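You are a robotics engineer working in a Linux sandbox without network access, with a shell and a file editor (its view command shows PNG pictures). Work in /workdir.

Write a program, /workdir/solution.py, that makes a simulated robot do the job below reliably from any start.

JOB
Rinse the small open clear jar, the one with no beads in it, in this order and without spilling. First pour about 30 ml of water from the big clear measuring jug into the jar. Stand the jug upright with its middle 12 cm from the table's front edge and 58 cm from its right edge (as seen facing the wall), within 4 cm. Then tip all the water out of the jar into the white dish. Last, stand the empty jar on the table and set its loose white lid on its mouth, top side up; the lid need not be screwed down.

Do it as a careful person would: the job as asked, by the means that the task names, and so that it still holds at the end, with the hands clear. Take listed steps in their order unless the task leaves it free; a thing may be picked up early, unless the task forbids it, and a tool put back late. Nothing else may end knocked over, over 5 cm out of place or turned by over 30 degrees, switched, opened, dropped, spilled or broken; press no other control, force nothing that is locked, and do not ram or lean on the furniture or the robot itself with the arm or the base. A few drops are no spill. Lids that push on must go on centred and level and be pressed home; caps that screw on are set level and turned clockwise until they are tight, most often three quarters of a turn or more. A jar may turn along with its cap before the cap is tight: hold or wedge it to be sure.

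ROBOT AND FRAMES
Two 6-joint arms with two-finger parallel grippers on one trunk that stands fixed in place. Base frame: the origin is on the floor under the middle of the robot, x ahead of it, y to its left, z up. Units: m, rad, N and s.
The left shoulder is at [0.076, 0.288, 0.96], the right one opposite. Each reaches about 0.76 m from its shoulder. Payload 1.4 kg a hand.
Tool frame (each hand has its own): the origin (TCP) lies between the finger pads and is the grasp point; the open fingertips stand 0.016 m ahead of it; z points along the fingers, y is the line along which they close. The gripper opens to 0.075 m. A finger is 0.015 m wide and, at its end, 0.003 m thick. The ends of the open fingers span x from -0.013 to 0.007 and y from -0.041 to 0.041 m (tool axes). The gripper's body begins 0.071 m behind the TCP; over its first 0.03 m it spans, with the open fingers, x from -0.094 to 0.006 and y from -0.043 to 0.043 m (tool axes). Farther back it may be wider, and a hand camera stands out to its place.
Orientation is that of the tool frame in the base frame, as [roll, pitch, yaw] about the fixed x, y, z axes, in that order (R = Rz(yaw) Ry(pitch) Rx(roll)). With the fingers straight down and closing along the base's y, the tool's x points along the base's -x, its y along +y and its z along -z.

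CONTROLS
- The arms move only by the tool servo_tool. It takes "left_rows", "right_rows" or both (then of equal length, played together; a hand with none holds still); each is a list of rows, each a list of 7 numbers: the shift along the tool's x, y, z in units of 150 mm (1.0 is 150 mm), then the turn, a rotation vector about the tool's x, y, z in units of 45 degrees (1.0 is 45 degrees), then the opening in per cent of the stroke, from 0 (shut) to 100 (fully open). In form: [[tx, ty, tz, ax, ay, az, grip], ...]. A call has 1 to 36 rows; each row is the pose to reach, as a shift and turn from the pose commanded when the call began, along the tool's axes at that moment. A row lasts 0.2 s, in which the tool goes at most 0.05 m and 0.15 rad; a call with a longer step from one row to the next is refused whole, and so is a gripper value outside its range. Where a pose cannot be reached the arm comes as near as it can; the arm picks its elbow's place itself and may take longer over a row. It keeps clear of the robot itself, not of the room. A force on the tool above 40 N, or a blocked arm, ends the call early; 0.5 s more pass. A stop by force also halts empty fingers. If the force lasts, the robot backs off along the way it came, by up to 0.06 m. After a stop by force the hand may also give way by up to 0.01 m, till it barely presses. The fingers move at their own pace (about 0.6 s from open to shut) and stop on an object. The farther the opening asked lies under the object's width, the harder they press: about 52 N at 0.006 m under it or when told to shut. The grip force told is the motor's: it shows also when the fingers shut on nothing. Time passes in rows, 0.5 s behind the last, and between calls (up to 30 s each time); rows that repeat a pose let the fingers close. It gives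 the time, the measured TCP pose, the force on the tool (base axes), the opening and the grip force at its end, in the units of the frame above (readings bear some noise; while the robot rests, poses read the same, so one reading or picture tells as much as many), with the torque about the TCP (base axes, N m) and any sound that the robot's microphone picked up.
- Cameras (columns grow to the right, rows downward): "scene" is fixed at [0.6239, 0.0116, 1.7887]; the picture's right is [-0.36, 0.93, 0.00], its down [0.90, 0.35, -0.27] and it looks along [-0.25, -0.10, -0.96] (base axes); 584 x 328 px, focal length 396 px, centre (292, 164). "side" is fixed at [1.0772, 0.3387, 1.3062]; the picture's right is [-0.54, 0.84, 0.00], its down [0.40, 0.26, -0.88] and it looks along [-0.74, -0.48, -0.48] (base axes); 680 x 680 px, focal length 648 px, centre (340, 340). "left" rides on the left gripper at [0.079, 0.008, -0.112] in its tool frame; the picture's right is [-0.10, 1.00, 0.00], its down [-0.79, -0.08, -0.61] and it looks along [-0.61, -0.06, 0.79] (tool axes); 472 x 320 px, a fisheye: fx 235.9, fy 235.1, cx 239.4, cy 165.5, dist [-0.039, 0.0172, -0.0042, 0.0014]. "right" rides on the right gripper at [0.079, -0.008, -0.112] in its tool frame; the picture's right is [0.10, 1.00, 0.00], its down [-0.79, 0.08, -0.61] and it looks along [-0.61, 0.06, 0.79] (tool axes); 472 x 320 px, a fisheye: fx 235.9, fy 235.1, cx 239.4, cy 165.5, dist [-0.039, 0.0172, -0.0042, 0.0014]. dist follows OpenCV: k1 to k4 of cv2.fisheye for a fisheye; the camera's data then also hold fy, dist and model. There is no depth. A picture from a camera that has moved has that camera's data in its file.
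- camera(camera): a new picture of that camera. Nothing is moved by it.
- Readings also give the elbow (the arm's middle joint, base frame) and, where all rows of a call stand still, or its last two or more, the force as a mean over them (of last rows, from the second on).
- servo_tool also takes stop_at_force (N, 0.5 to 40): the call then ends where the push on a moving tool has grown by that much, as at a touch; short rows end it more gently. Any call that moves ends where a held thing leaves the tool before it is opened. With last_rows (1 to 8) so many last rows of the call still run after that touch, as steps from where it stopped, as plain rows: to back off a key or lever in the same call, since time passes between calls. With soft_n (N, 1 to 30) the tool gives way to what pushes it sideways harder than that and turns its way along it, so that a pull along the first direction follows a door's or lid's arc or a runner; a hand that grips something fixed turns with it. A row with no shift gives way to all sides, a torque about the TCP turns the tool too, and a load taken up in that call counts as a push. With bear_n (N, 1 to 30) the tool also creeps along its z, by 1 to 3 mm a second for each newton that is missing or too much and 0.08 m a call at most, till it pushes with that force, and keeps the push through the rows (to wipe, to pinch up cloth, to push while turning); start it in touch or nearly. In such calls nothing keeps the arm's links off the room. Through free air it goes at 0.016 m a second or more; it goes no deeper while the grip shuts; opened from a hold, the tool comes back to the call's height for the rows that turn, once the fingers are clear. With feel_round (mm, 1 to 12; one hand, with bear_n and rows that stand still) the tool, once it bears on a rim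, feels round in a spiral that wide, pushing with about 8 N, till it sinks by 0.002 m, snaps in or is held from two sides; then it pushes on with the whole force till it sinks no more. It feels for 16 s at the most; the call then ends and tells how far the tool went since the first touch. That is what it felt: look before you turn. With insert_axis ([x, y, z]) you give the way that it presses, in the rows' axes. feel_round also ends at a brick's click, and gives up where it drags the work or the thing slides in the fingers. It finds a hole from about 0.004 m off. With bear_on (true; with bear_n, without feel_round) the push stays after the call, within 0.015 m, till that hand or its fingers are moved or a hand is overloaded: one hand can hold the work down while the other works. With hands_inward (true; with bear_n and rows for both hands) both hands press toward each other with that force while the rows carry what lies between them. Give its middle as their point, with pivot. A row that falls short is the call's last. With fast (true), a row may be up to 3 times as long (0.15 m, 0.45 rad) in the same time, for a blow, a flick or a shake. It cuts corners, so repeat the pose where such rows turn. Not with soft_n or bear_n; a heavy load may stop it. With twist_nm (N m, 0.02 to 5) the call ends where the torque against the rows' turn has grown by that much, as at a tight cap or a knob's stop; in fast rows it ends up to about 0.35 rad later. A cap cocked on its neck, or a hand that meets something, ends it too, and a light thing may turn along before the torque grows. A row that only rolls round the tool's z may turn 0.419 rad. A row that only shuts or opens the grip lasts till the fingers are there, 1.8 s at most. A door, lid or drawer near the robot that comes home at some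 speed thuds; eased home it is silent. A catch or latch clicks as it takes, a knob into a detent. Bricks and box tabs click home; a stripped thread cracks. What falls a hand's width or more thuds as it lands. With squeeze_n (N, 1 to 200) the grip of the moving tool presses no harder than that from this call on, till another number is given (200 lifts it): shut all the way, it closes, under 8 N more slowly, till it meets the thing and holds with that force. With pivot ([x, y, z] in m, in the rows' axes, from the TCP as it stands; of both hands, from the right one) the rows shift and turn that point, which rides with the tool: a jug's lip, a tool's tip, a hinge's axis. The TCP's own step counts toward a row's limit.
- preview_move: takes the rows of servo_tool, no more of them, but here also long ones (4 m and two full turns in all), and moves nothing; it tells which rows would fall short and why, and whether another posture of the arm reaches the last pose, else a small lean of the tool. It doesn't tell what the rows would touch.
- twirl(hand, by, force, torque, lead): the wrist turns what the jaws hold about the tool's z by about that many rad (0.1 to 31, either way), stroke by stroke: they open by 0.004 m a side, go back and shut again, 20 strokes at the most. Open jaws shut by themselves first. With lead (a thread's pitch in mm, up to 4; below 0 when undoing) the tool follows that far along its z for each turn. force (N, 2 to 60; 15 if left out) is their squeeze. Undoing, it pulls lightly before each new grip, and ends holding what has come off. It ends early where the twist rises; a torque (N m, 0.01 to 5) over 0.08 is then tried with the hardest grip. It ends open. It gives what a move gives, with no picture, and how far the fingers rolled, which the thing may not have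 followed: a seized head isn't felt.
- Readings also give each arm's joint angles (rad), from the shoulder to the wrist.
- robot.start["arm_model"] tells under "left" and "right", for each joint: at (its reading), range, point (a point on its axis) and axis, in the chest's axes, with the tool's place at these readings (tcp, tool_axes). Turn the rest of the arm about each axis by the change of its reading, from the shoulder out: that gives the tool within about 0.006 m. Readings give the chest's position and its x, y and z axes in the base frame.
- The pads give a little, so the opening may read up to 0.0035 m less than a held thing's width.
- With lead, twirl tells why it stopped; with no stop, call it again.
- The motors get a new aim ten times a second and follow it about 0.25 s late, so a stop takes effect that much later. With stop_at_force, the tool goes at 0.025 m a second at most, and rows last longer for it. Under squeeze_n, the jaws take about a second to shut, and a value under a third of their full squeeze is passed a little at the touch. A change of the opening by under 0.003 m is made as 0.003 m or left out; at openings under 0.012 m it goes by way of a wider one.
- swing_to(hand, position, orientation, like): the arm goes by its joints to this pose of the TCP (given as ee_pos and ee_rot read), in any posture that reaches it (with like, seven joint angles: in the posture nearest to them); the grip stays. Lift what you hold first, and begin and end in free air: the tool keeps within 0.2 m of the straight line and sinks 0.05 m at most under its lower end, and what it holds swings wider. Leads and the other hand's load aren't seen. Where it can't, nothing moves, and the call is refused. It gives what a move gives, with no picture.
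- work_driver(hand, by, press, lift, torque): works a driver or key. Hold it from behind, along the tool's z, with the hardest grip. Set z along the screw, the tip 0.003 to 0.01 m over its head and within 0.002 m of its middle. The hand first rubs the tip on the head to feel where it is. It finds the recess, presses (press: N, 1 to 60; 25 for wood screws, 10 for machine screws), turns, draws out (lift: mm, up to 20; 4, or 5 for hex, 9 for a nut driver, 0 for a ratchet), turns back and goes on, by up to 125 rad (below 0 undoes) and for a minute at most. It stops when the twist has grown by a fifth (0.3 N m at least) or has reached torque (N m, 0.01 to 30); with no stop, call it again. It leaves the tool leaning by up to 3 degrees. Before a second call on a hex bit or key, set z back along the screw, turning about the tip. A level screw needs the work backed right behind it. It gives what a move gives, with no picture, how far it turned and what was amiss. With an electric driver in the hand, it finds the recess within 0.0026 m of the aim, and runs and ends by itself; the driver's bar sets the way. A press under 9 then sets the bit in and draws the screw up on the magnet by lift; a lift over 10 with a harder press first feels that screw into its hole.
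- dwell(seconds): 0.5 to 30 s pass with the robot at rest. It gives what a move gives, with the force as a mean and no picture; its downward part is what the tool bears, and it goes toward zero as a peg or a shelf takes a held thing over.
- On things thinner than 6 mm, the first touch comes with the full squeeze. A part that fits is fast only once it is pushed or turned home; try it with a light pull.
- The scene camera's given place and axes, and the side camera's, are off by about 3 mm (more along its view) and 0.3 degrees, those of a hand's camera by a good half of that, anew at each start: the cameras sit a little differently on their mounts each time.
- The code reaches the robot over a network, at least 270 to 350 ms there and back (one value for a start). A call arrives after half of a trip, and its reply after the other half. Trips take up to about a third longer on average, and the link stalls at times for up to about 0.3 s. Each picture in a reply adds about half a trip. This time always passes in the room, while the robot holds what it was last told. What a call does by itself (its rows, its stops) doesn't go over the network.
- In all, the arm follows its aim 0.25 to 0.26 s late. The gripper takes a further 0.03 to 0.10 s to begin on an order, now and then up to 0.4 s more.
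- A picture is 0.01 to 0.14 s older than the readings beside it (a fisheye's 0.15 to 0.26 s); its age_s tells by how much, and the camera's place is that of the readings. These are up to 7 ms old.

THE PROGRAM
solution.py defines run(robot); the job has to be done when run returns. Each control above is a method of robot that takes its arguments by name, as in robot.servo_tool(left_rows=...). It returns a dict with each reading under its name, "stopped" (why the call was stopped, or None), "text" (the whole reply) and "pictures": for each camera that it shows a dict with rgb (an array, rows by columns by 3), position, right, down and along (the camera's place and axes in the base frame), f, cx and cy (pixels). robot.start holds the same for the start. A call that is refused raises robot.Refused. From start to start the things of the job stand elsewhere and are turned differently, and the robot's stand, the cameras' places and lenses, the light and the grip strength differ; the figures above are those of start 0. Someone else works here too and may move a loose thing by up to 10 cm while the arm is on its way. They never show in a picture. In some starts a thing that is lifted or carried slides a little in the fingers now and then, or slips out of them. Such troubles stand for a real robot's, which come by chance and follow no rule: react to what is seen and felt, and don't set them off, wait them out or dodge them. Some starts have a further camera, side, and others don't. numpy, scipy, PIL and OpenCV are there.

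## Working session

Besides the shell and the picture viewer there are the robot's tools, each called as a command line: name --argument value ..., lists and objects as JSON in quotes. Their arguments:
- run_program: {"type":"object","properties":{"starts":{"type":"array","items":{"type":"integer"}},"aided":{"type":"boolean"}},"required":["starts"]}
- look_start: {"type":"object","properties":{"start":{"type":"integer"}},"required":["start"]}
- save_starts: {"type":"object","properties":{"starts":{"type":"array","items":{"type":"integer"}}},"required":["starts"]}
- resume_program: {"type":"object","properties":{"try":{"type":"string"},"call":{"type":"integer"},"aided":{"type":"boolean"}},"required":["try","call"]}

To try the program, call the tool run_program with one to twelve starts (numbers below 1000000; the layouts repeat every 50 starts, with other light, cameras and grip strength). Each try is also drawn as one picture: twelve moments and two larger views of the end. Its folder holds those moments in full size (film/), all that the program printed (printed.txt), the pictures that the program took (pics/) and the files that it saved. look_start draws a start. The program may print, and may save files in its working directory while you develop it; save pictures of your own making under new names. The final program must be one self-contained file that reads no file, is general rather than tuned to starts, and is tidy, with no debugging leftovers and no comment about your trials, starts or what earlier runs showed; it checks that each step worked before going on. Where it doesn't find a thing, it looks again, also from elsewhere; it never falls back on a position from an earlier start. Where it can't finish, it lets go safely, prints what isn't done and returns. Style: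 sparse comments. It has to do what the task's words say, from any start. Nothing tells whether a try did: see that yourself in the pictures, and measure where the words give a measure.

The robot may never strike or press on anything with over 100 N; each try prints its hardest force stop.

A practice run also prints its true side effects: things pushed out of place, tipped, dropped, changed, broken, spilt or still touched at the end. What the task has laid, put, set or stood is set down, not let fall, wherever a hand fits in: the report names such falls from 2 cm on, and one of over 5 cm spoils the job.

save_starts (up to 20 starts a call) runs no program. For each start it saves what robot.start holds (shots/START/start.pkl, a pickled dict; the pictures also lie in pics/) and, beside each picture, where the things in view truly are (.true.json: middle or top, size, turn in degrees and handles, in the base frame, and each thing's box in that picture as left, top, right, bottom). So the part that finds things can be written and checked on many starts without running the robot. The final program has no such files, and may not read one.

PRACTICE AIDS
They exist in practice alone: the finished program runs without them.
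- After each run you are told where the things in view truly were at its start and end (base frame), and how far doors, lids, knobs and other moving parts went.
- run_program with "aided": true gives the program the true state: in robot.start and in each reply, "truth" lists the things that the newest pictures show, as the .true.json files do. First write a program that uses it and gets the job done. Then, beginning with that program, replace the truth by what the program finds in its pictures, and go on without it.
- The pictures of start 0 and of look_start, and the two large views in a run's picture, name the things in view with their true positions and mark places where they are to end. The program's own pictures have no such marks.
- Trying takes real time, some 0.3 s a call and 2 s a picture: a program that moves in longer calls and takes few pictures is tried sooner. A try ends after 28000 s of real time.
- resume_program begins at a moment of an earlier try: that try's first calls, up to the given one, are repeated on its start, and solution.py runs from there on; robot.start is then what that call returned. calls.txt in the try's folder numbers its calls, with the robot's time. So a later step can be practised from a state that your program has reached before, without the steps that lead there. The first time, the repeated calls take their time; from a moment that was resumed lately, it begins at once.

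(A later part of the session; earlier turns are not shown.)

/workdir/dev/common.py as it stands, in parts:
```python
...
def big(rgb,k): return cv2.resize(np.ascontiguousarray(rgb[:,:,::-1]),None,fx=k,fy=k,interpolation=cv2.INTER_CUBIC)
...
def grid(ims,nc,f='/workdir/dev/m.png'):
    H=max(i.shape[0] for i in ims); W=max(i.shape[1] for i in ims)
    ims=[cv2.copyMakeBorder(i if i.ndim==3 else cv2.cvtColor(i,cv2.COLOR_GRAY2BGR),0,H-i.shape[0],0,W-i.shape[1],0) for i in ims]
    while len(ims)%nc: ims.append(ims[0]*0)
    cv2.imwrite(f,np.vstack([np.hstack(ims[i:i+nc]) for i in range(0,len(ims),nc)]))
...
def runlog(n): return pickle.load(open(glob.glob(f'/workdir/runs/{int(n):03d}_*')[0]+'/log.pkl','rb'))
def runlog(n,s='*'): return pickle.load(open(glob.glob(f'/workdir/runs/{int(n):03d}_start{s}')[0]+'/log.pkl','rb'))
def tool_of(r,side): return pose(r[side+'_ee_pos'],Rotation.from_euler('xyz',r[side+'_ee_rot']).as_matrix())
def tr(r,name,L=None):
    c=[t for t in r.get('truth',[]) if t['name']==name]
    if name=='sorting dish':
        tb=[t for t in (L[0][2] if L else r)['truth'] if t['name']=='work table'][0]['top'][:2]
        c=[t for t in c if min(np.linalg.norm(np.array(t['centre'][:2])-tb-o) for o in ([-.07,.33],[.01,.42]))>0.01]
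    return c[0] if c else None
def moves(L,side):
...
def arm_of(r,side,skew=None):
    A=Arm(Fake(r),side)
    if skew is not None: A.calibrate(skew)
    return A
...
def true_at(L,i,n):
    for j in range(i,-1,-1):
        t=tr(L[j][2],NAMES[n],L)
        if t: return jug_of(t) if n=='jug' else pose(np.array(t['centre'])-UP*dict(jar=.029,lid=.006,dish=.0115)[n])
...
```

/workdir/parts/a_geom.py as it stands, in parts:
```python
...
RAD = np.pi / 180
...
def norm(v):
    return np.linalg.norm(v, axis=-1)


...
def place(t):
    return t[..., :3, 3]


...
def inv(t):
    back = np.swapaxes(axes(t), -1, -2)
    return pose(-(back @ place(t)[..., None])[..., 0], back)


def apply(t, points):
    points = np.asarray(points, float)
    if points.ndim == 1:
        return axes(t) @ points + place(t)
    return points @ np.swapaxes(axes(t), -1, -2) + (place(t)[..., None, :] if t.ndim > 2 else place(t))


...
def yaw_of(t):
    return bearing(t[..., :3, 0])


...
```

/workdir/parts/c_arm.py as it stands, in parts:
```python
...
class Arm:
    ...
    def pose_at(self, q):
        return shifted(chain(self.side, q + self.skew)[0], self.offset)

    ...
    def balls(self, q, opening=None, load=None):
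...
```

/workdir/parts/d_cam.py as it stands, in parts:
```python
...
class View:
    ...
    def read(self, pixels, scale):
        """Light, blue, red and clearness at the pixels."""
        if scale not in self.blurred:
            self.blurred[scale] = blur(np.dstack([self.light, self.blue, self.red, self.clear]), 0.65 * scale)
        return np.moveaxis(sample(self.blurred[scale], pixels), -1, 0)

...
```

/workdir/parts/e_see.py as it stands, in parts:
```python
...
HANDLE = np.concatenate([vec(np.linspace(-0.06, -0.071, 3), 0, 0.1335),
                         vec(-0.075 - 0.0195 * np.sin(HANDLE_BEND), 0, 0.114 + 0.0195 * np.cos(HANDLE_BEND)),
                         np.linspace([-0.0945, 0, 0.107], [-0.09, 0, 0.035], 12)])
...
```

```bash
cd /workdir; sed -n 260,500p parts/h_job.py; cat dev/dry.py dev/dryall.sh
```

```text
        ease = self.plan_pouring(feet)[0]
        worth = 3 * ease.clip(None, 0.8) + 12 * self.table.room(feet, ("jar",)).clip(0, 0.07) - 2 * norm(feet - foot)
        top = np.argsort(-worth)[:30]
        if ease[top[0]] < now + 0.15:
            return
        arm = max(self.arms, key=lambda a: min(0.3, self.easiest(a, JAR_TO_MOVE, self.things["jar"])[1]))
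        if arm is self.right:
            self.park(self.left)
        self.reach_for(arm, JAR_TO_MOVE)
        self.lift(arm, JAR_TO_MOVE)
        self.set_down(arm, self.best_stand(arm, feet[top], worth[top]))
        self.things["jar"] = pose(place(self.things["jar"]))
        if arm is self.right:
            self.park(arm)

    def watch_jar(self, way):
        """Brings the left camera to where it sees the jar and the coming jug from the side."""
        self.left.opening, ring = 0.0, place(self.things["jar"]) + UP * JAR_RING_Z
        self.planner.go(self.left, self.planner.viewpoint(self.left, ring, 0.24, (-0.29, -0.14, 0.95), way - 85 * RAD, 24 * RAD))
        return self.confirm("jar", self.see(self.left))

    def watch_jug(self, jar, trust):
        """Corrects the jug's pose in the right hand by what the left hand sees of it."""
        arm, view = self.right, self.see(self.left)
        thought, grip = arm.tool @ arm.held, place(inv(arm.held))
        spread = np.array([0.005, 0.004, 0.005, 0.015, 0.04, 0.03])
        slides = np.array([0, 1, 2])
        starts = [shifted(thought, -0.006 * slide * UP) @ pose(grip, about(Y, 5 * RAD * slide)) @ pose(-grip) for slide in slides]
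        fits = [fit(rate_jug_edges, view, start, spread, (3.0, 2.0, 1.0), grip) for start in starts]
        seen, score = fits[np.argmax([score for _, score in fits] - 0.03 * slides)]
        if score < 0.3:
            raise Trouble("the jug was not seen beside the jar")
        arm.held = inv(arm.tool) @ between(thought, seen, trust)
        if locate("jar", view, spots(jar, 0.006, 0.002))[1] < 0.7 * FOUND["jar"]:
            raise Trouble("the jar has been moved")
        return view

    def pour(self, way):
        arm, onset = self.right, brimming_tilt(self.level)
        jar = place(self.things["jar"])

        def tool(tilt):
            return pouring(jar, way, tilt, onset) @ inv(arm.held)

        self.planner.go(arm, tool(FIRST_TILT))
        tilt, dry = FIRST_TILT, self.watch_jug(jar, 1.0)
        for end in onset - np.array([22, 9, 4]) * RAD:
            arm.run(arm.solve(tool(np.linspace(tilt, end, 8)[1:])), 0.06, learn=0)
            tilt, dry = end, self.watch_jug(jar, 1.0)
        dry = None if self.poured else dry
        for _ in range(3):
            rise = 0.0
            for _ in range(60):
                if self.poured + 1.3 * rise >= WANTED_ML or tilt > onset + 12 * RAD:
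                    break
                tilt += 0.05 * RAD * max(0, (9 if self.poured < 12 else 6) - rise)
                arm.follow([arm.solve(tool(tilt))], learn=0)
                self.poured, before = water_in_jar(self.see(self.left), jar, dry), self.poured
                rise = max(0, self.poured - before)
            arm.follow(arm.solve(tool(tilt - np.array([3, 5]) * RAD)), learn=0)
            self.robot.dwell(seconds=1.5)
            self.poured = water_in_jar(self.see(self.left), jar, dry)
            if self.poured > WANTED_ML - 4:
                break
            tilt -= 1.0 * RAD
            arm.move(tool(tilt), 0.02, apply(arm.held, JUG_LIP), learn=0)
        arm.run(arm.solve(tool(np.linspace(tilt - 6 * RAD, FIRST_TILT, 12))), 0.08)
        if self.poured < WANTED_ML - 6:
            raise Trouble("too little water ran into the jar")

    def fill(self):
        for name in FOUND:
            self.find(name)
        if not self.jug_measured:
            self.look_at_jug()
            self.park(self.right)
        for _ in range(5):
            self.move_jar()
            way = self.plan_pouring(place(self.things["jar"])[None])[1][0]
            if self.watch_jar(way):
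                if self.handle_ease(self.things["jug"][None])[0] > 0.25:
                    break
                self.turn_jug()
        else:
            raise Trouble("the jar and the jug do not stand within reach")
        self.reach_for(self.right, BY_HANDLE)
        self.lift(self.right, BY_HANDLE)
        self.pour(way)
        print("About %.0f ml are in the jar." % self.poured)

    def stand_jug(self):
        arm = self.right
        self.park(self.left)
        if not arm.holds:
            self.find("jug")
            self.look_at_jug()
            if apart(self.things["jug"], pose(self.jug_goal)) < 0.02:
                return self.park(arm)
            grip = BY_HANDLE if self.handle_ease(self.things["jug"][None])[0] > 0.25 else BY_RIM
            self.reach_for(arm, grip)
            self.lift(arm, grip)
        feet = spots(self.jug_goal, 0.016, 0.008)
        stand = self.best_stand(arm, feet, -20 * norm(feet - self.jug_goal))
        self.jug_measured = False
        self.set_down(arm, stand @ pose(0.006 * X))
        self.park(arm)
        view = self.see()
        self.confirm("jug", view)
        if apart(self.things["jug"], pose(self.jug_goal)) > 0.028:
            raise Trouble("the jug does not stand at its place")

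    # Emptying and closing the jar

    def see_past_load(self, arm):
        view = self.see(arm)
        view.mask_balls(apply(arm.tool, arm.load[:, :3]), arm.load[:, 3])
        return view

    def plan_tipping(self):
        """The tool's poses as a function of the jar's tilt, in degrees."""
        arm, dish = self.left, place(self.things["dish"])
        choices = combinations(np.arange(-180, 180, 10) * RAD, np.arange(-45, 46, 15) * RAD, (-0.2, 0, 0.2), (0.008, 0.022))
        tilts = np.array([30, 50, 70, 90, 105, 118])[:, None] * RAD
        held = arm.held @ pose(rot=about(UP, bearing(inv(arm.held)[:3, 2])))
        tools = tipping(dish, *choices, tilts) @ inv(held)
        ease = self.planner.ease(arm, tools, ("dish",)).min(0)
        turned = np.abs(wrap(bearing(tools[0, :, :3, 1]) - bearing(arm.target[:3, 1])))
        best = np.argmax(ease.clip(None, 0.8) - 0.25 * np.abs(choices[1]) - 0.3 * np.abs(choices[2]) - 5 * choices[3] - 0.05 * turned)
        if ease[best] < 0:
            raise Trouble("the jar cannot be tipped over the dish")
        return lambda tilt: tipping(place(self.things["dish"]), *[c[best] for c in choices], np.asarray(tilt) * RAD) @ inv(held)

    def beside_dish(self, tool):
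        """An upright pose near where the tipping begins, from which the dish can be seen past the jar."""
        arm, upright = self.left, tool(0.01)
        side, turned, height = combinations(np.array([-70, -45, 45, 70]) * RAD, np.arange(-60, 61, 15) * RAD, (CARRY_HEIGHT, 0.04))
        feet = place(self.things["dish"]) - 0.085 * heading(bearing(upright[:3, 2]) + turned + side) + height[:, None] * UP
        tools = pose(feet, about(UP, turned) @ axes(upright @ arm.held)) @ inv(arm.held)
        cost = apart(tools, arm.target) + 2 * apart(tools, tool(33)) + 0.1 * np.abs(turned) + 0.2 * np.abs(side) + 10 * height
        return tools[np.argmax(2 * self.planner.ease(arm, tools).clip(None, 0.6) - cost)]

    def stand_jar(self):
        """Stands the jar where its lid is easily brought to it."""
        arm, feet, lid = self.left, self.table.spots(0.02), place(self.find("lid"))
        room = self.table.room(feet)
        feet, room = feet[room > 0.04], room[room > 0.04]
        capping = BY_SKIRT.ease(self.planner, arm, pose(feet + UP * LID_SEAT)[:, None] @ BY_SKIRT.poses[::3]).max(1)
        worth = 2 * capping.clip(None, 0.8) + 20 * room.clip(0, 0.065) - 3 * norm(feet - lid)
        top = np.argsort(-worth)[:30]
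        self.set_down(arm, self.best_stand(arm, feet[top], worth[top]))
        self.things["jar"] = pose(place(self.things["jar"]))

    def empty(self):
        arm = self.left
        for name in ("dish", "lid", "jar"):
            self.find(name)
        self.reach_for(arm, JAR_TO_TIP)
        self.lift(arm, JAR_TO_TIP)
        for _ in range(3):
            tool = self.plan_tipping()
            self.planner.go(arm, self.beside_dish(tool))
            if self.confirm("dish", self.see_past_load(arm)):
                break
        else:
            raise Trouble("the dish does not stay in place")
        self.planner.go(arm, tool(33))
        # Tipped slowly, the water would cling to the jar's wall and run off beside the dish.
        arm.follow(arm.solve(tool(np.r_[35, 39, np.arange(45, 108, 7.6), 112, 116, 118])), learn=0)
        self.robot.dwell(seconds=3)
        arm.run(arm.solve(tool(np.linspace(118, 30, 20))), 0.14)
        self.stand_jar()
        view = self.see(arm)
        self.confirm("jar", view)
        if water_in_jar(view, place(self.things["jar"])) > 11:
            raise Trouble("there is still water in the jar")

    def lid_seen(self, view, thought, shift, tilt):
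        lid, score = fit(rate_lid_edges, view, thought, np.array([shift] * 3 + [tilt, tilt, 0]), (3.0, 2.0, 1.0))
        if score < 0.3:
            raise Trouble("the lid is not where it was")
        return lid

    def cap(self):
        arm = self.left
        self.find("jar")
        self.find("lid")
        self.reach_for(arm, BY_SKIRT)
        self.things["lid"] = self.lid_seen(self.see(arm), self.things["lid"], 0.004, 0.005)
        floor = self.things["lid"][2, 3]
        for _ in range(4):
            self.lift(arm, BY_SKIRT)
            self.set_lid(floor)
            seat = shifted(self.things["jar"], UP * LID_SEAT)
            lid = self.things["lid"] = self.lid_seen(self.see(arm), seat, 0.005, 0.1)
            if apart(lid, seat) < 0.005 and lid[2, 3] - seat[2, 3] < 0.003 and lid[2, 2] > np.cos(5 * RAD):
                return self.park(arm)
            arm.move(shifted(arm.target, place(lid) - place(seat) - UP * BY_SKIRT.up), 0.04)
        raise Trouble("the lid does not sit on the jar")

    def set_lid(self, floor):
        arm = self.left
        for _ in range(3):
            above = self.best_stand(arm, place(self.things["jar"])[None] + UP * (JAR_HEIGHT + 0.035), np.zeros(1), 0.3)
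            self.planner.go(arm, above @ inv(arm.held))
            arm.held = inv(arm.tool) @ self.lid_seen(self.see(arm), arm.tool @ arm.held, 0.004, 0.04)
            view = self.see_past_load(arm)
            if self.confirm("jar", view):
                break
        else:
            raise Trouble("the jar does not stay in place")
        foot, _ = refine(rate_jar, view, np.r_[place(self.things["jar"])[:2], floor], (1.5, 1.0), 0.001)
        self.things["jar"] = pose(foot)
        mouth = pose(foot + UP * JAR_HEIGHT, axes(above)) @ inv(arm.held)
        arm.move(shifted(mouth, UP * 0.012), 0.04, learn=0.6)
        arm.move(shifted(mouth, UP * 0.004), 0.02, learn=0.6)
        arm.move(shifted(mouth, UP * (LID_SEAT - JAR_HEIGHT - 0.002)), 0.015, learn=0)
        self.let_go(arm)


def run(robot):
    job = Job(robot)
    steps = [(job.prepare, "finding the table"), (job.fill, "pouring 30 ml into the jar"), (job.stand_jug, "standing the jug"),
             (job.empty, "emptying the jar into the dish"), (job.cap, "setting the lid on the jar")]
    failures = 0
    while steps:
        try:
            if failures:
                job.recover()
            if failures >= TRIES:
                break
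            steps[0][0]()
            steps, failures = steps[1:], 0
        except (Trouble, robot.Refused) as trouble:
            print("While %s: %s." % (steps[0][1], trouble))
            failures += 1
            if failures > TRIES + 1:
                break
    print("Not done: %s." % "; ".join(what for _, what in steps) if steps else "Done.")
# planning dry run: perfect robot, perception replaced by truth.  usage: dry.py [v] [move] starts...
exec(open('dev/common.py').read())
import io,contextlib,time,traceback
args=sys.argv[1:]; VERB='v' in args; MOVE='move' in args; S=[int(a) for a in args if a.isdigit()] or STARTS
TRIES=1
class Refused(Exception): pass
class Robot:
    Refused=Refused
    def __init__(s,d,T):
        s.start=d; s.T={k:tool_of(d,k) for k in('left','right')}; s.w={'left':0.075,'right':0.075}; s.th=things_of(T); s.tb=T['work table']['top']; s.att={}; s.ml=0; s.t=0; s.pics=0; s.ev=[]; s.minm=9; s.tr=[]
    def rep(s):
        r={'text':'','stopped':None}
        for k in s.T: r[k+'_ee_pos']=place(s.T[k]); r[k+'_ee_rot']=Rotation.from_matrix(axes(s.T[k])).as_euler('xyz'); r[k+'_gripper_width']=s.w[k]
        return r
    def servo_tool(s,**kw):
        for k in s.T:
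            rows=kw.get(k+'_rows')
            if not rows: continue
            a=np.array(rows); assert len(a)<=36; P=pose(a[:,:3]*0.15,turn(a[:,3:6]*np.pi/4)); D=inv(np.concatenate([np.eye(4)[None],P[:-1]]))@P; s.t+=0.2*len(a)+0.85
            assert norm(place(D)).max()<0.05 and norm(turn_of(axes(D))).max()<0.15,(norm(place(D)).max(),norm(turn_of(axes(D))).max())
            if k in s.att: s.tr.append((s.att[k][0],place(s.T[k]@P@s.att[k][1]),place(s.T[k]@P[-1]@pose([-0.044,0,-0.166])),place(s.T[k]@P[-1])))
            s.T[k]=s.T[k]@P[-1]; w=a[-1,6]*0.00075
            if k in s.att:
                n,H=s.att[k]; s.th[n]=s.T[k]@H
                if w>0.03: del s.att[k]; s.w[k]=w; s.th[n]=pose(place(s.th[n])*[1,1,0]+UP*(TABLE_Z+(LID_SEAT if n=='lid' and apart(s.th[n],s.th['jar'])<0.01 else 0)),about(UP,yaw_of(s.th[n])))
                elif n=='jug' and s.th[n][2,2]<np.cos(60*RAD): s.ml+=4
                elif n=='jar' and s.th[n][2,2]<0: s.ml=0
            else:
                s.w[k]=w
                if 'squeeze_n' in kw:
                    n=min(s.th,key=lambda n:norm(place(s.T[k])-apply(s.th[n],UP*dict(jug=.11,jar=.03,lid=.01,dish=9)[n]))-(0.05 if n=='jug' else 0))
                    s.att[k]=(n,inv(s.T[k])@s.th[n]); rim=n=='jug' and apply(inv(s.th[n]),place(s.T[k]))[2]>0.11
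                    s.w[k]=dict(jug=0.007 if rim else 0.02,jar=0.043,lid=0.044)[n]; s.ev.append('rim' if rim else n+k[0]*(n=='jar'))
        return s.rep()
    def dwell(s,**kw): return s.rep()
class V:
    q=np.zeros(6); mount=np.eye(4)
    def mask_balls(s,*a): pass
def see(s,arm=None): RB.pics+=1; return V()
Job.see=see
def locate(name,view,feet): p=place(RB.th[name]); return p,(0.7 if norm((feet-p)[:,:2]).min()<0.01 else 0)
def measure_jug(*a): return RB.th['jug'],0.037
def wrist_skew(v): return np.zeros(6)
def table_edge(v,start,along,out): return 0.6-(RB.tb[0]-0.4) if out[0] else -0.45-(RB.tb[1]-0.75)
def fit(rate,view,start,*a): return RB.th['jug' if rate is rate_jug_edges else 'lid'],1
def refine(*a): return place(RB.th['jar']),1
def water_in_jar(*a): return RB.ml
def mc(s,view):
    c=vec(*np.meshgrid(np.arange(150)*CELL,-0.75+np.arange(360)*CELL))
    s.to_clutter=np.float32(np.min([norm(c-[x,y])-r for x,y,r in((.3,-.08,.035),(.28,-.13,.035),(.33,-.53,.05),(.37,-.42,.035),(.4,-.335,.035),(.33,.33,.04))]+[0.33-c[...,0]],0).clip(0))
Table.map_clutter=mc
_go=Planner.go
def go(s,arm,goal,skip=()):
    path,e=s.route(arm,goal,skip); RB.minm=min(RB.minm,e); fn=sys._getframe(1).f_code.co_name
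    if (VERB or e<0.12) and fn not in ("prepare","park") or e<0: RB.ev.append('(%s %.2f)'%(fn,e))
    if e<0 and VERB:
        T=arm.pose_at(path); print(fn,'margin',margin(path).round(2)[::2],'gap',(s.gap(arm,*arm.balls(path,max(arm.width,arm.opening)),skip)*1e3).round()[::2],place(T)[::8],path[::8].round(2),{k:(place(v)[:2].round(3),round(yaw_of(v)/RAD)) for k,v in s.table.things.items()},sep='\n',file=sys.stderr)
    if e<-1e-6: raise Trouble('no way in '+fn)
    if arm.holds=='jug' or arm.holds=='jar' and RB.ml:
        hh=apply(arm.pose_at(path)@arm.held,JUG_TOE*(arm.holds=='jug'))[:,2].max()-TABLE_Z
        if hh>(0.07 if arm.holds=='jar' and goal[2,3]>0.83 else 0.03): RB.ev.append('(high %s %.0f)'%(arm.holds,hh*1e3))
    arm.run(path,0.09 if arm.holds else 0.18)
Planner.go=go
_run=Arm.run
def arun(s,path,speed,**o):
    m=margin(path).min()
    if s.holds and sys._getframe(1).f_code.co_name in('pour','empty'):
        j=sys._getframe(1).f_locals['self']; e=j.planner.ease(s,s.pose_at(path),('jar',) if s.holds=='jug' else ('dish',)).min()
        if e<0.15: RB.ev.append('(tilt %s %.2f)'%(s.holds,e))
    if m<0.01 and sys._getframe(2).f_code.co_name not in ("prepare","park"): RB.ev.append('(margin %.2f %s)'%(m,sys._getframe(2).f_code.co_name))
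    _run(s,path,speed,**o)
Arm.run=arun
IMS=[]
for st in S:
    d,T=load(st)
    if not all(k in T for k in('water jug','spare bead jar','jar lid')): continue
    RB=Robot(d,T); t0=time.time(); out=io.StringIO()
    if MOVE:
        rnd=np.random.default_rng(st)
        for n in('jar','lid','dish'):
            for _ in range(50):
                p=shifted(RB.th[n],heading(rnd.uniform(0,7))*rnd.uniform(0.05,0.1))
                if RB.tb[0]-0.365<p[0,3]<RB.tb[0]-0.06 and all(apart(p,RB.th[m])>(0.1 if m=='jug' else 0.07) for m in RB.th if m!=n): RB.th[n]=p; break
    th0=dict(RB.th)
    try:
        with contextlib.redirect_stdout(out): run(RB)
    except Exception: print(traceback.format_exc()[-900:]); break
    txt=[l for l in out.getvalue().split('\n') if l and not l.startswith(('About','Done'))]
    if txt or any(e[0]=='(' for e in RB.ev) or len(S)<15: print(st,'t%.0f p%d cpu%.0f'%(RB.t,RB.pics,time.time()-t0),' '.join(RB.ev)[:200],[t.split(': ')[1] for t in txt[:1]])
    else: print(st,''.join(dict(rim='R',jug='J',jarl='l',jarr='r',lid='c')[e] for e in RB.ev),end='; ')
    if 'draw' in args:
        im=np.full((250,400,3),255,'u1'); PX=lambda p: (int(215-p[1]*500),int(240-(p[0]-0.2)*500)); C=dict(jug=(255,0,0),jar=(0,0,255),lid=(0,0,0),dish=(0,160,0))
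        cv2.line(im,PX((RB.tb[0]-.4,-1)),PX((RB.tb[0]-.4,1)),(150,150,150))
        for x,y,r in((.3,-.08,.035),(.28,-.13,.035)): cv2.circle(im,PX((RB.tb[0]-.4+x,RB.tb[1]+y)),int(r*500),(200,200,200),-1)
        for n in C:
            r=int(POSTS[n][2]*500); cv2.circle(im,PX(place(th0[n])),r,C[n],1); cv2.circle(im,PX(place(RB.th[n])),r,C[n],2)
        cv2.line(im,PX(place(th0['jug'])),PX(apply(th0['jug'],-0.1*X)),C['jug'])
        for n,p,w,t in RB.tr:
            cv2.polylines(im,[np.array([PX(q) for q in p])],False,C[n]); cv2.line(im,PX(w),PX(t),(0,200,255))
        IMS.append(cv2.putText(im,str(st),(4,16),0,0.6,(0,0,0))); grid(IMS,3)
cd /workdir
(python3 dev/dry.py "$@" $(seq 0 4) $(seq 6 24) > /tmp/d1.txt 2>&1 &  python3 dev/dry.py "$@" $(seq 25 49) > /tmp/d2.txt 2>&1; wait); cat /tmp/d1.txt /tmp/d2.txt | cut -c1-330
```

```bash
cd /workdir; cat runs/022_start0/log.txt; sed -n 58,76p runs/022_start0/calls.txt; echo; cat runs/022_start1/log.txt | cut -c1-200
```

```text
13 t30 survey {'jar': [-3.0, 5.0, 0.0], 'lid': [-4.0, 5.0, 0.0], 'dish': [-4.0, 5.0, -1.0], 'jug': [-2.0, 1.0, 3.0]}
13 t30 skew [-2.6  0.7 -2.5] [-1.3 -1.4  0.9] edges 0.397 -0.748
15 t38 confirm jug True 0.59 [-0.8 -0.3 -0.6]
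17 t42 confirm jug True 0.61 [ 3.1  0.7 -3. ]
17 t42 jug [ 0.5  1.6 -1.8] yaw 0.9 level 0.0369 onset 61.8
20 t56 confirm jar True 0.46 [ 1.  -0.9  2.1]
21 t60 reach jar track [-0.4 -0.4  0.9]
23 t64 lift jar left w 0.0443 weight 0.0 track [-3.3  0.  -9.1]
27 t74 set_down [547. -50. 760.]
27 t74 == end move_jar
29 t77 confirm jar True 0.54 [ 1.5 -5.5  3.3]
32 t89 reach jug track [-0.  -0.3  1.8]
35 t95 TROUBLE in lift : the right arm stopped: it lost the jug
41 t113 survey {'lid': [-4.0, 5.0, 0.0], 'dish': [-4.0, 5.0, -1.0], 'jar': [1.0, -6.0, 3.0], 'jug': [-3.0, 2.0, 3.0]}
41 t113 == end recover
43 t120 confirm jug True 0.57 [ 0.1 -1.1 -0.4]
45 t124 confirm jug True 0.61 [ 3.5  0.1 -3.3]
45 t124 jug [ 0.9  1.5 -1.3] yaw 0.9 level 0.0364 onset 61.8
46 t130 == end move_jar
48 t137 confirm jar True 0.49 [ 1.6 -4.7  2.6]
51 t148 reach jug track [3.  4.8 5.3]
54 t154 lift jug right w 0.0045 weight 5.0 track [0.5 6.3 6.8]
59 t171 set_down [ 568.2 -273.6  758.2]
61 t175 confirm jug True 0.63 [ 1.9  1.6 -2.5]
63 t179 confirm jug True 0.60 [ 4.7 -0.1 -5. ]
63 t179 jug [ 0.8  1.6 -1.5] yaw -0.0 level 0.0374 onset 61.4
63 t179 == end turn_jug
63 t179 == end move_jar
65 t181 confirm jar True 0.56 [ 0.5 -3.2  3.5]
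68 t190 reach jug track [1.7 0.5 1.6]
71 t195 TROUBLE in lift : the fingers missed the jug
76 t211 survey {'lid': [-4.0, 5.0, 0.0], 'dish': [-4.0, 5.0, -1.0], 'jar': [1.0, -3.0, 3.0], 'jug': [4.0, 12.0, -2.0]}
76 t211 == end recover
78 t217 confirm jug True 0.53 [ 1.   0.3 -2. ]
80 t221 confirm jug True 0.61 [ 3.2 -0.3 -4.1]
80 t221 jug [-0.3  0.6 -0.6] yaw -0.3 level 0.0373 onset 61.4
81 t228 == end move_jar
83 t235 confirm jar True 0.48 [ 1.3 -5.1  2.6]
86 t245 reach jug track [3.9 3.2 3.9]
89 t251 lift jug right w 0.0198 weight 5.1 track [6.4 2.7 8.6]
91 t256 watch_jug [0.71, 0.52, 0.31] tilt 13.8 true 15.9 lip err [ 0.1  1.  11.5] true lip-jar [-33.9 -11.5 146.2]
93 t262 watch_jug [0.6, 0.7, 0.65] tilt 46.9 true 44.8 lip err [ 4.5 -3.3  0.7] true lip-jar [-27.   -7.7 102.9]
95 t267 watch_jug [0.71, 0.66, 0.43] tilt 51.9 true 49.4 lip err [ 4.7 -5.1 -0.5] true lip-jar [-11.    2.4  99.8]
97 t270 watch_jug [0.8, 0.68, 0.33] tilt 56.8 true 55.0 lip err [ 3.9 -8.3  2. ] true lip-jar [-7.4  2.6 89.2]
99 t272 ml 0.0 tilt 58.1 goal 57.8 true 56.5 [-7.2 -2.  85.4]
101 t273 ml 0.0 tilt 58.2 goal 58.3 true 56.8 [-5.6 -2.9 83.7]
103 t275 ml 0.0 tilt 58.7 goal 58.7 true 57.0 [-5.3 -2.  84.3]
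105 t276 ml 0.0 tilt 59.3 goal 59.2 true 57.3 [-4.6 -2.5 82.7]
107 t278 ml 0.0 tilt 59.7 goal 59.6 true 58.2 [-4.2 -3.  82.1]
109 t280 ml 0.0 tilt 60.1 goal 60.1 true 59.1 [-4.7 -3.  79.5]
111 t282 ml 0.0 tilt 60.5 goal 60.5 true 59.1 [-3.4 -2.5 79.5]
113 t283 ml 0.0 tilt 60.8 goal 61.0 true 59.1 [-3.4 -2.5 79.5]
115 t285 ml 0.0 tilt 61.7 goal 61.4 true 60.8 [-4.5 -2.6 76.3]
117 t286 ml 0.0 tilt 61.9 goal 61.9 true 60.8 [-3.6 -3.1 77.3]
119 t288 ml 0.0 tilt 62.5 goal 62.3 true 61.1 [-3.9 -3.1 77.7]
121 t289 ml 0.0 tilt 62.5 goal 62.8 true 61.1 [-3.  -3.5 78.7]
123 t291 ml 0.0 tilt 63.0 goal 63.2 true 61.4 [-2.7 -2.6 79.3]
125 t293 ml 0.0 tilt 63.5 goal 63.7 true 61.4 [-2.7 -2.6 80.3]
127 t294 ml 0.0 tilt 64.0 goal 64.1 true 62.0 [-2.2 -3.1 79.2]
129 t296 ml 1.3 tilt 64.5 goal 64.6 true 62.5 [-2.6 -3.1 81.1]
131 t297 ml 4.6 tilt 64.7 goal 65.0 true 63.1 [-3.1 -3.2 80.1]
133 t299 ml 5.3 tilt 65.1 goal 65.2 true 63.4 [-3.3 -3.2 81.5]
135 t301 ml 5.3 tilt 65.6 goal 65.7 true 64.3 [-3.2 -1.9 80. ]
137 t302 ml 38.3 tilt 66.0 goal 66.1 true 64.9 [-3.8 -1.9 80.8]
140 t306 ml 39.9 tilt 61.1 goal 61.1 true 59.6 [-0.6 -3.  78.5]
141 t314 == end fill
148 t334 set_down [ 520.9 -163.4  760. ]
151 t344 confirm jug True 0.78 [-4.8  2.   0.5]
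151 t344 == end stand_jug
154 t354 TROUBLE in confirm : the jar is not where it was
159 t367 survey {'lid': [-4.0, 5.0, 0.0], 'dish': [-4.0, 5.0, -1.0], 'jug': [-5.0, 2.0, 1.0]}
159 t367 == end recover
169 t402 TROUBLE in empty : the jar was not found
172 t404 survey {'lid': [-4.0, 5.0, 0.0], 'dish': [-4.0, 5.0, -1.0], 'jug': [-5.0, 2.0, 1.0]}
172 t404 == end recover
182 t439 TROUBLE in reach_for : no free way for the left arm
185 t442 survey {'lid': [-4.0, 5.0, 0.0], 'dish': [-4.0, 5.0, -1.0], 'jug': [-5.0, 2.0, 1.0]}
185 t442 == end recover
195 t476 TROUBLE in empty : the jar was not found
198 t479 survey {'lid': [-4.0, 5.0, 0.0], 'dish': [-4.0, 5.0, -1.0], 'jug': [-5.0, 2.0, 1.0]}
198 t479 == end recover
208 t513 TROUBLE in empty : the jar was not found
211 t516 survey {'lid': [-4.0, 5.0, 0.0], 'dish': [-4.0, 5.0, -1.0], 'jug': [-5.0, 2.0, 1.0]}
211 t516 == end recover
221 t550 TROUBLE in empty : the jar was not found
224 t553 survey {'lid': [-4.0, 5.0, 0.0], 'dish': [-4.0, 5.0, -1.0], 'jug': [-5.0, 2.0, 1.0]}
224 t553 == end recover
58 168.1 s servo_tool
59 170.7 s servo_tool
60 174.7 s servo_tool
61 175.0 s camera
62 178.8 s servo_tool
63 179.2 s camera
64 180.9 s servo_tool
65 181.2 s camera
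66 186.4 s servo_tool
67 186.8 s camera
68 189.5 s servo_tool
69 190.9 s servo_tool
70 192.4 s servo_tool
71 194.6 s servo_tool
72 196.1 s servo_tool
73 203.1 s servo_tool
74 204.8 s servo_tool
75 211.0 s servo_tool
76 211.4 s camera

14 t34 survey {'jar': [-0.0, 1.0, 0.0], 'lid': [1.0, 1.0, -0.0], 'dish': [1.0, 1.0, -1.0], 'jug': [-3.0, 1.0, 0.0]}
14 t34 skew [ 0.3 -0.2 -2.2] [-0.1  2.5 -2.2] edges 0.301 -0.646
16 t42 confirm jug True 0.58 [4.7 1.1 4.9]
18 t46 confirm jug True 0.61 [ 2.6 -1.8  3.1]
18 t46 jug [ 1.4 -1.7  1.4] yaw -0.4 level 0.0423 onset 59.5
19 t52 == end move_jar
21 t58 confirm jar True 0.53 [-0.1 -3.9  1.9]
24 t68 reach jug track [-1.3 -1.1  0.5]
27 t74 lift jug right w 0.0197 weight 6.2 track [ 1.7 -1.4  2.7]
29 t80 watch_jug [0.9, 0.83, 0.44] tilt 15.1 true 14.9 lip err [-0.3 -2.4  4. ] true lip-jar [-27.3   1.3 148.9]
31 t86 watch_jug [0.86, 0.77, 0.38] tilt 37.6 true 36.8 lip err [ 3.  -6.4  4. ] true lip-jar [-11.9   2.  118.5]
33 t90 watch_jug [0.89, 0.83, 0.59] tilt 50.8 true 49.6 lip err [ 4.1 -5.5  2.8] true lip-jar [-2.   5.8 90.6]
35 t93 watch_jug [0.86, 0.78, 0.47] tilt 55.4 true 53.3 lip err [ 6.  -9.   0.4] true lip-jar [ 2.2  6.9 83.3]
37 t95 ml 0.0 tilt 55.6 goal 56.0 true 53.9 [ 0.5  7.6 83.2]
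39 t97 ml 0.0 tilt 55.9 goal 56.4 true 53.9 [ 1.9  7.6 83.2]
41 t99 ml 0.0 tilt 56.4 goal 56.9 true 54.8 [ 1.5  7.5 80.5]
43 t100 ml 0.0 tilt 57.0 goal 57.3 true 55.1 [ 1.3  7.5 80.9]
45 t102 ml 0.0 tilt 57.4 goal 57.8 true 55.5 [ 1.6 10.  79.2]
47 t104 ml 0.0 tilt 58.0 goal 58.2 true 56.3 [ 1.8  9.2 77.6]
49 t105 ml 0.0 tilt 58.4 goal 58.7 true 56.3 [ 3.2  9.2 77.6]
51 t107 ml 0.0 tilt 58.8 goal 59.1 true 56.7 [ 3.   9.1 76.9]
53 t108 ml 0.0 tilt 59.1 goal 59.6 true 57.0 [ 3.6  9.8 76.3]
55 t110 ml 0.0 tilt 59.7 goal 60.0 true 57.2 [ 4.1  9.  76.9]
57 t112 ml 0.0 tilt 60.1 goal 60.5 true 57.5 [ 4.   9.  76.3]
59 t113 ml 0.0 tilt 60.4 goal 60.9 true 58.4 [ 3.4  8.9 75.7]
61 t115 ml 0.0 tilt 61.0 goal 61.4 true 59.1 [ 2.7 10.7 75.5]
63 t117 ml 0.0 tilt 61.5 goal 61.8 true 59.3 [ 3.3  9.9 75.1]
65 t118 ml 0.0 tilt 61.9 goal 62.3 true 59.6 [ 3.8 10.6 76.5]
67 t120 ml 0.0 tilt 62.3 goal 62.7 true 60.2 [ 4.1  9.8 76.5]
69 t122 ml 6.6 tilt 62.8 goal 63.2 true 60.8 [ 3.  10.4 74.3]
71 t123 ml 13.2 tilt 62.8 goal 63.3 true 60.8 [ 3.  10.4 74.3]
73 t125 ml 15.8 tilt 62.8 goal 63.3 true 60.5 [ 3.9  9.7 74.9]
75 t126 ml 19.5 tilt 62.9 goal 63.5 true 60.8 [ 3.7  9.7 76.3]
77 t128 ml 20.5 tilt 63.1 goal 63.6 true 61.4 [ 4.   8.9 76.3]
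79 t130 ml 21.5 tilt 63.1 goal 63.8 true 61.4 [ 4.   8.9 76.3]
81 t131 ml 22.8 tilt 63.7 goal 64.1 true 61.4 [ 4.7  9.6 77.3]
83 t133 ml 29.7 tilt 63.7 goal 64.3 true 61.4 [ 4.7  9.6 77.3]
86 t137 ml 35.0 tilt 58.9 goal 59.3 true 57.5 [ 4.6  8.3 73.3]
87 t144 == end fill
94 t164 set_down [424.  -60.8 760. ]
98 t175 confirm jug True 0.62 [-1.   1.1  0.5]
98 t175 == end stand_jug
100 t182 TROUBLE in confirm : the jar is not where it was
104 t192 survey {'lid': [1.0, 1.0, -0.0], 'dish': [1.0, 1.0, -1.0], 'jug': [-1.0, 1.0, 0.0]}
104 t192 == end recover
113 t225 TROUBLE in empty : the jar was not found
116 t227 survey {'lid': [1.0, 1.0, -0.0], 'dish': [1.0, 1.0, -1.0], 'jug': [-1.0, 1.0, 0.0]}
116 t227 == end recover
125 t260 TROUBLE in empty : the jar was not found
128 t263 survey {'lid': [1.0, 1.0, -0.0], 'dish': [1.0, 1.0, -1.0], 'jug': [-1.0, 1.0, 0.0]}
128 t263 == end recover
137 t296 TROUBLE in empty : the jar was not found
140 t299 survey {'lid': [1.0, 1.0, -0.0], 'dish': [1.0, 1.0, -1.0], 'jug': [-1.0, 1.0, 0.0]}
140 t299 == end recover
149 t332 TROUBLE in empty : the jar was not found
152 t334 survey {'lid': [1.0, 1.0, -0.0], 'dish': [1.0, 1.0, -1.0], 'jug': [-1.0, 1.0, 0.0]}
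152 t334 == end recover
161 t368 TROUBLE in empty : the jar was not found
164 t370 survey {'lid': [1.0, 1.0, -0.0], 'dish': [1.0, 1.0, -1.0], 'jug': [-1.0, 1.0, 0.0]}
164 t370 == end recover
```

```bash
cd /workdir; cat > dev/t.py <<'E'
exec(open('dev/common.py').read())
L=runlog(22,0)
for i in range(63,74):
    n,kw,r,nt=L[i]
    J=true_at(L,i,'jug'); a=nt['arms']['right']
    T=tool_of(r,'right') if 'right_ee_pos' in r else a['reading']
    print(i,n,nt['where'],'truth' in r and tr(r,'water jug') is not None,(place(J)*1e3).round(),round(yaw_of(J)/RAD,1),'thought',(place(nt['things'].get('jug',np.eye(4)))*1e3).round(),round(yaw_of(nt['things'].get('jug',np.eye(4)))/RAD,1),'tool in jug',(apply(inv(J),place(T))*1e3).round(),r.get('right_gripper_width'),r.get('right_force'))
ims=[big(L[i][2]['pictures']['scene']['rgb'][80:328,100:400],3) for i in (67,76)]
grid(ims,2)
E
python3 dev/t.py
```

```text
63 camera fill/turn_jug/look_at_jug/see True [ 577. -276.  760.] -1.0 thought [ 579. -275.  757.] 13.9 tool in jug [-64. 109. 180.] None None
64 servo_tool fill/watch_jar True [ 577. -276.  760.] -1.0 thought [ 578. -275.  758.] -1.0 tool in jug [-64. 109. 180.] 0.0 [-5.6, -1.8, -2.0]
65 camera fill/watch_jar/see True [ 577. -276.  760.] -1.0 thought [ 578. -275.  758.] -1.0 tool in jug [-64. 109. 180.] None None
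66 servo_tool fill/reach_for True [ 569. -285.  760.] 19.0 thought [ 578. -275.  758.] -1.0 tool in jug [-95.  46. 104.] 0.0603 [0.3, -0.6, 4.7]
67 camera fill/reach_for/see True [ 569. -285.  760.] 19.0 thought [ 578. -275.  758.] -1.0 tool in jug [-95.  46. 104.] None None
68 servo_tool fill/reach_for True [ 573. -288.  760.] 25.0 thought [ 578. -275.  758.] -1.0 tool in jug [-55.  40.  92.] 0.0604 [-2.5, 0.4, 3.3]
69 servo_tool fill/lift True [ 576. -281.  760.] 16.0 thought [ 578. -275.  758.] -1.0 tool in jug [-65.  24.  90.] 0.0 [-2.0, 1.4, 1.3]
70 servo_tool fill/lift/let_go True [ 574. -287.  760.] 26.0 thought [ 578. -275.  758.] -1.0 tool in jug [-56.  40.  90.] 0.0595 [-1.9, 0.8, 1.6]
71 servo_tool fill/lift/let_go True [ 574. -287.  760.] 26.0 thought [ 578. -275.  758.] -1.0 tool in jug [-94.  62. 103.] 0.0596 [2.2, -0.9, -4.0]
72 servo_tool recover/park True [ 574. -287.  760.] 26.0 thought [ 578. -275.  758.] -1.0 tool in jug [-94.  62. 103.] 0.0596 [1.3, -0.8, -2.8]
73 servo_tool recover/park True [ 574. -287.  760.] 26.0 thought [ 578. -275.  758.] -1.0 tool in jug [-94.  62. 103.] 0.0596 [1.6, -0.4, -2.8]
```

View /workdir/dev/m.png

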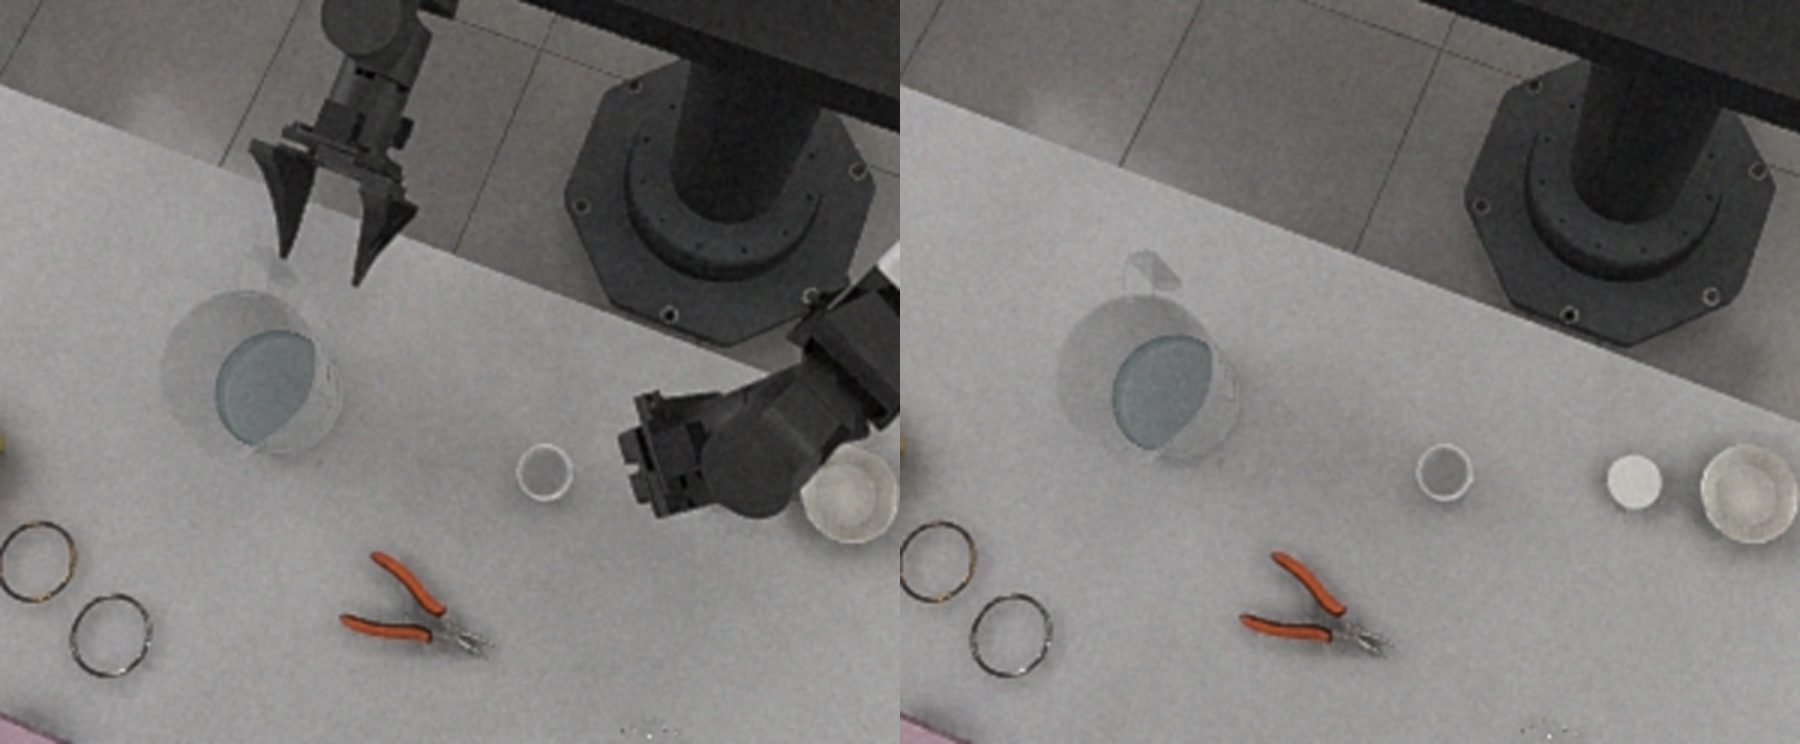

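```bash
cd /workdir; cat > dev/t.py <<'E'
exec(open('dev/common.py').read())
L=runlog(22,0)
M={m[0]:m for m in moves(L,'right')}
i,path,q0,qn=M[66]
A=arm_of(L[0][2],'right',L[66][3]['arms']['right']['skew'])
J=true_at(L,65,'jug')
c,r=A.balls(path,0.06)
H=apply(J,HANDLE)
d=(norm(c[:,:,None]-H)-r[:,None]-0.01).min((1,2))
print((d*1e3).round())
print((apply(inv(J),place(A.pose_at(path)))*1e3).round()[8:])
E
python3 dev/t.py
```

```text
[ 73.  72.  72.  73.  72.  69.  62.  54.  40.  31.  22.   9.  -0. -15.  -3.  11.  14.  14.  14.]
[[ -71.  101.  103.]
 [ -76.   90.   99.]
 [ -82.   76.   99.]
 [ -88.   62.  102.]
 [ -94.   46.  108.]
 [-100.   31.  117.]
 [-107.   17.  127.]
 [-113.    5.  133.]
 [-119.   -2.  119.]
 [-119.   -2.  110.]
 [-119.   -1.  107.]]
```

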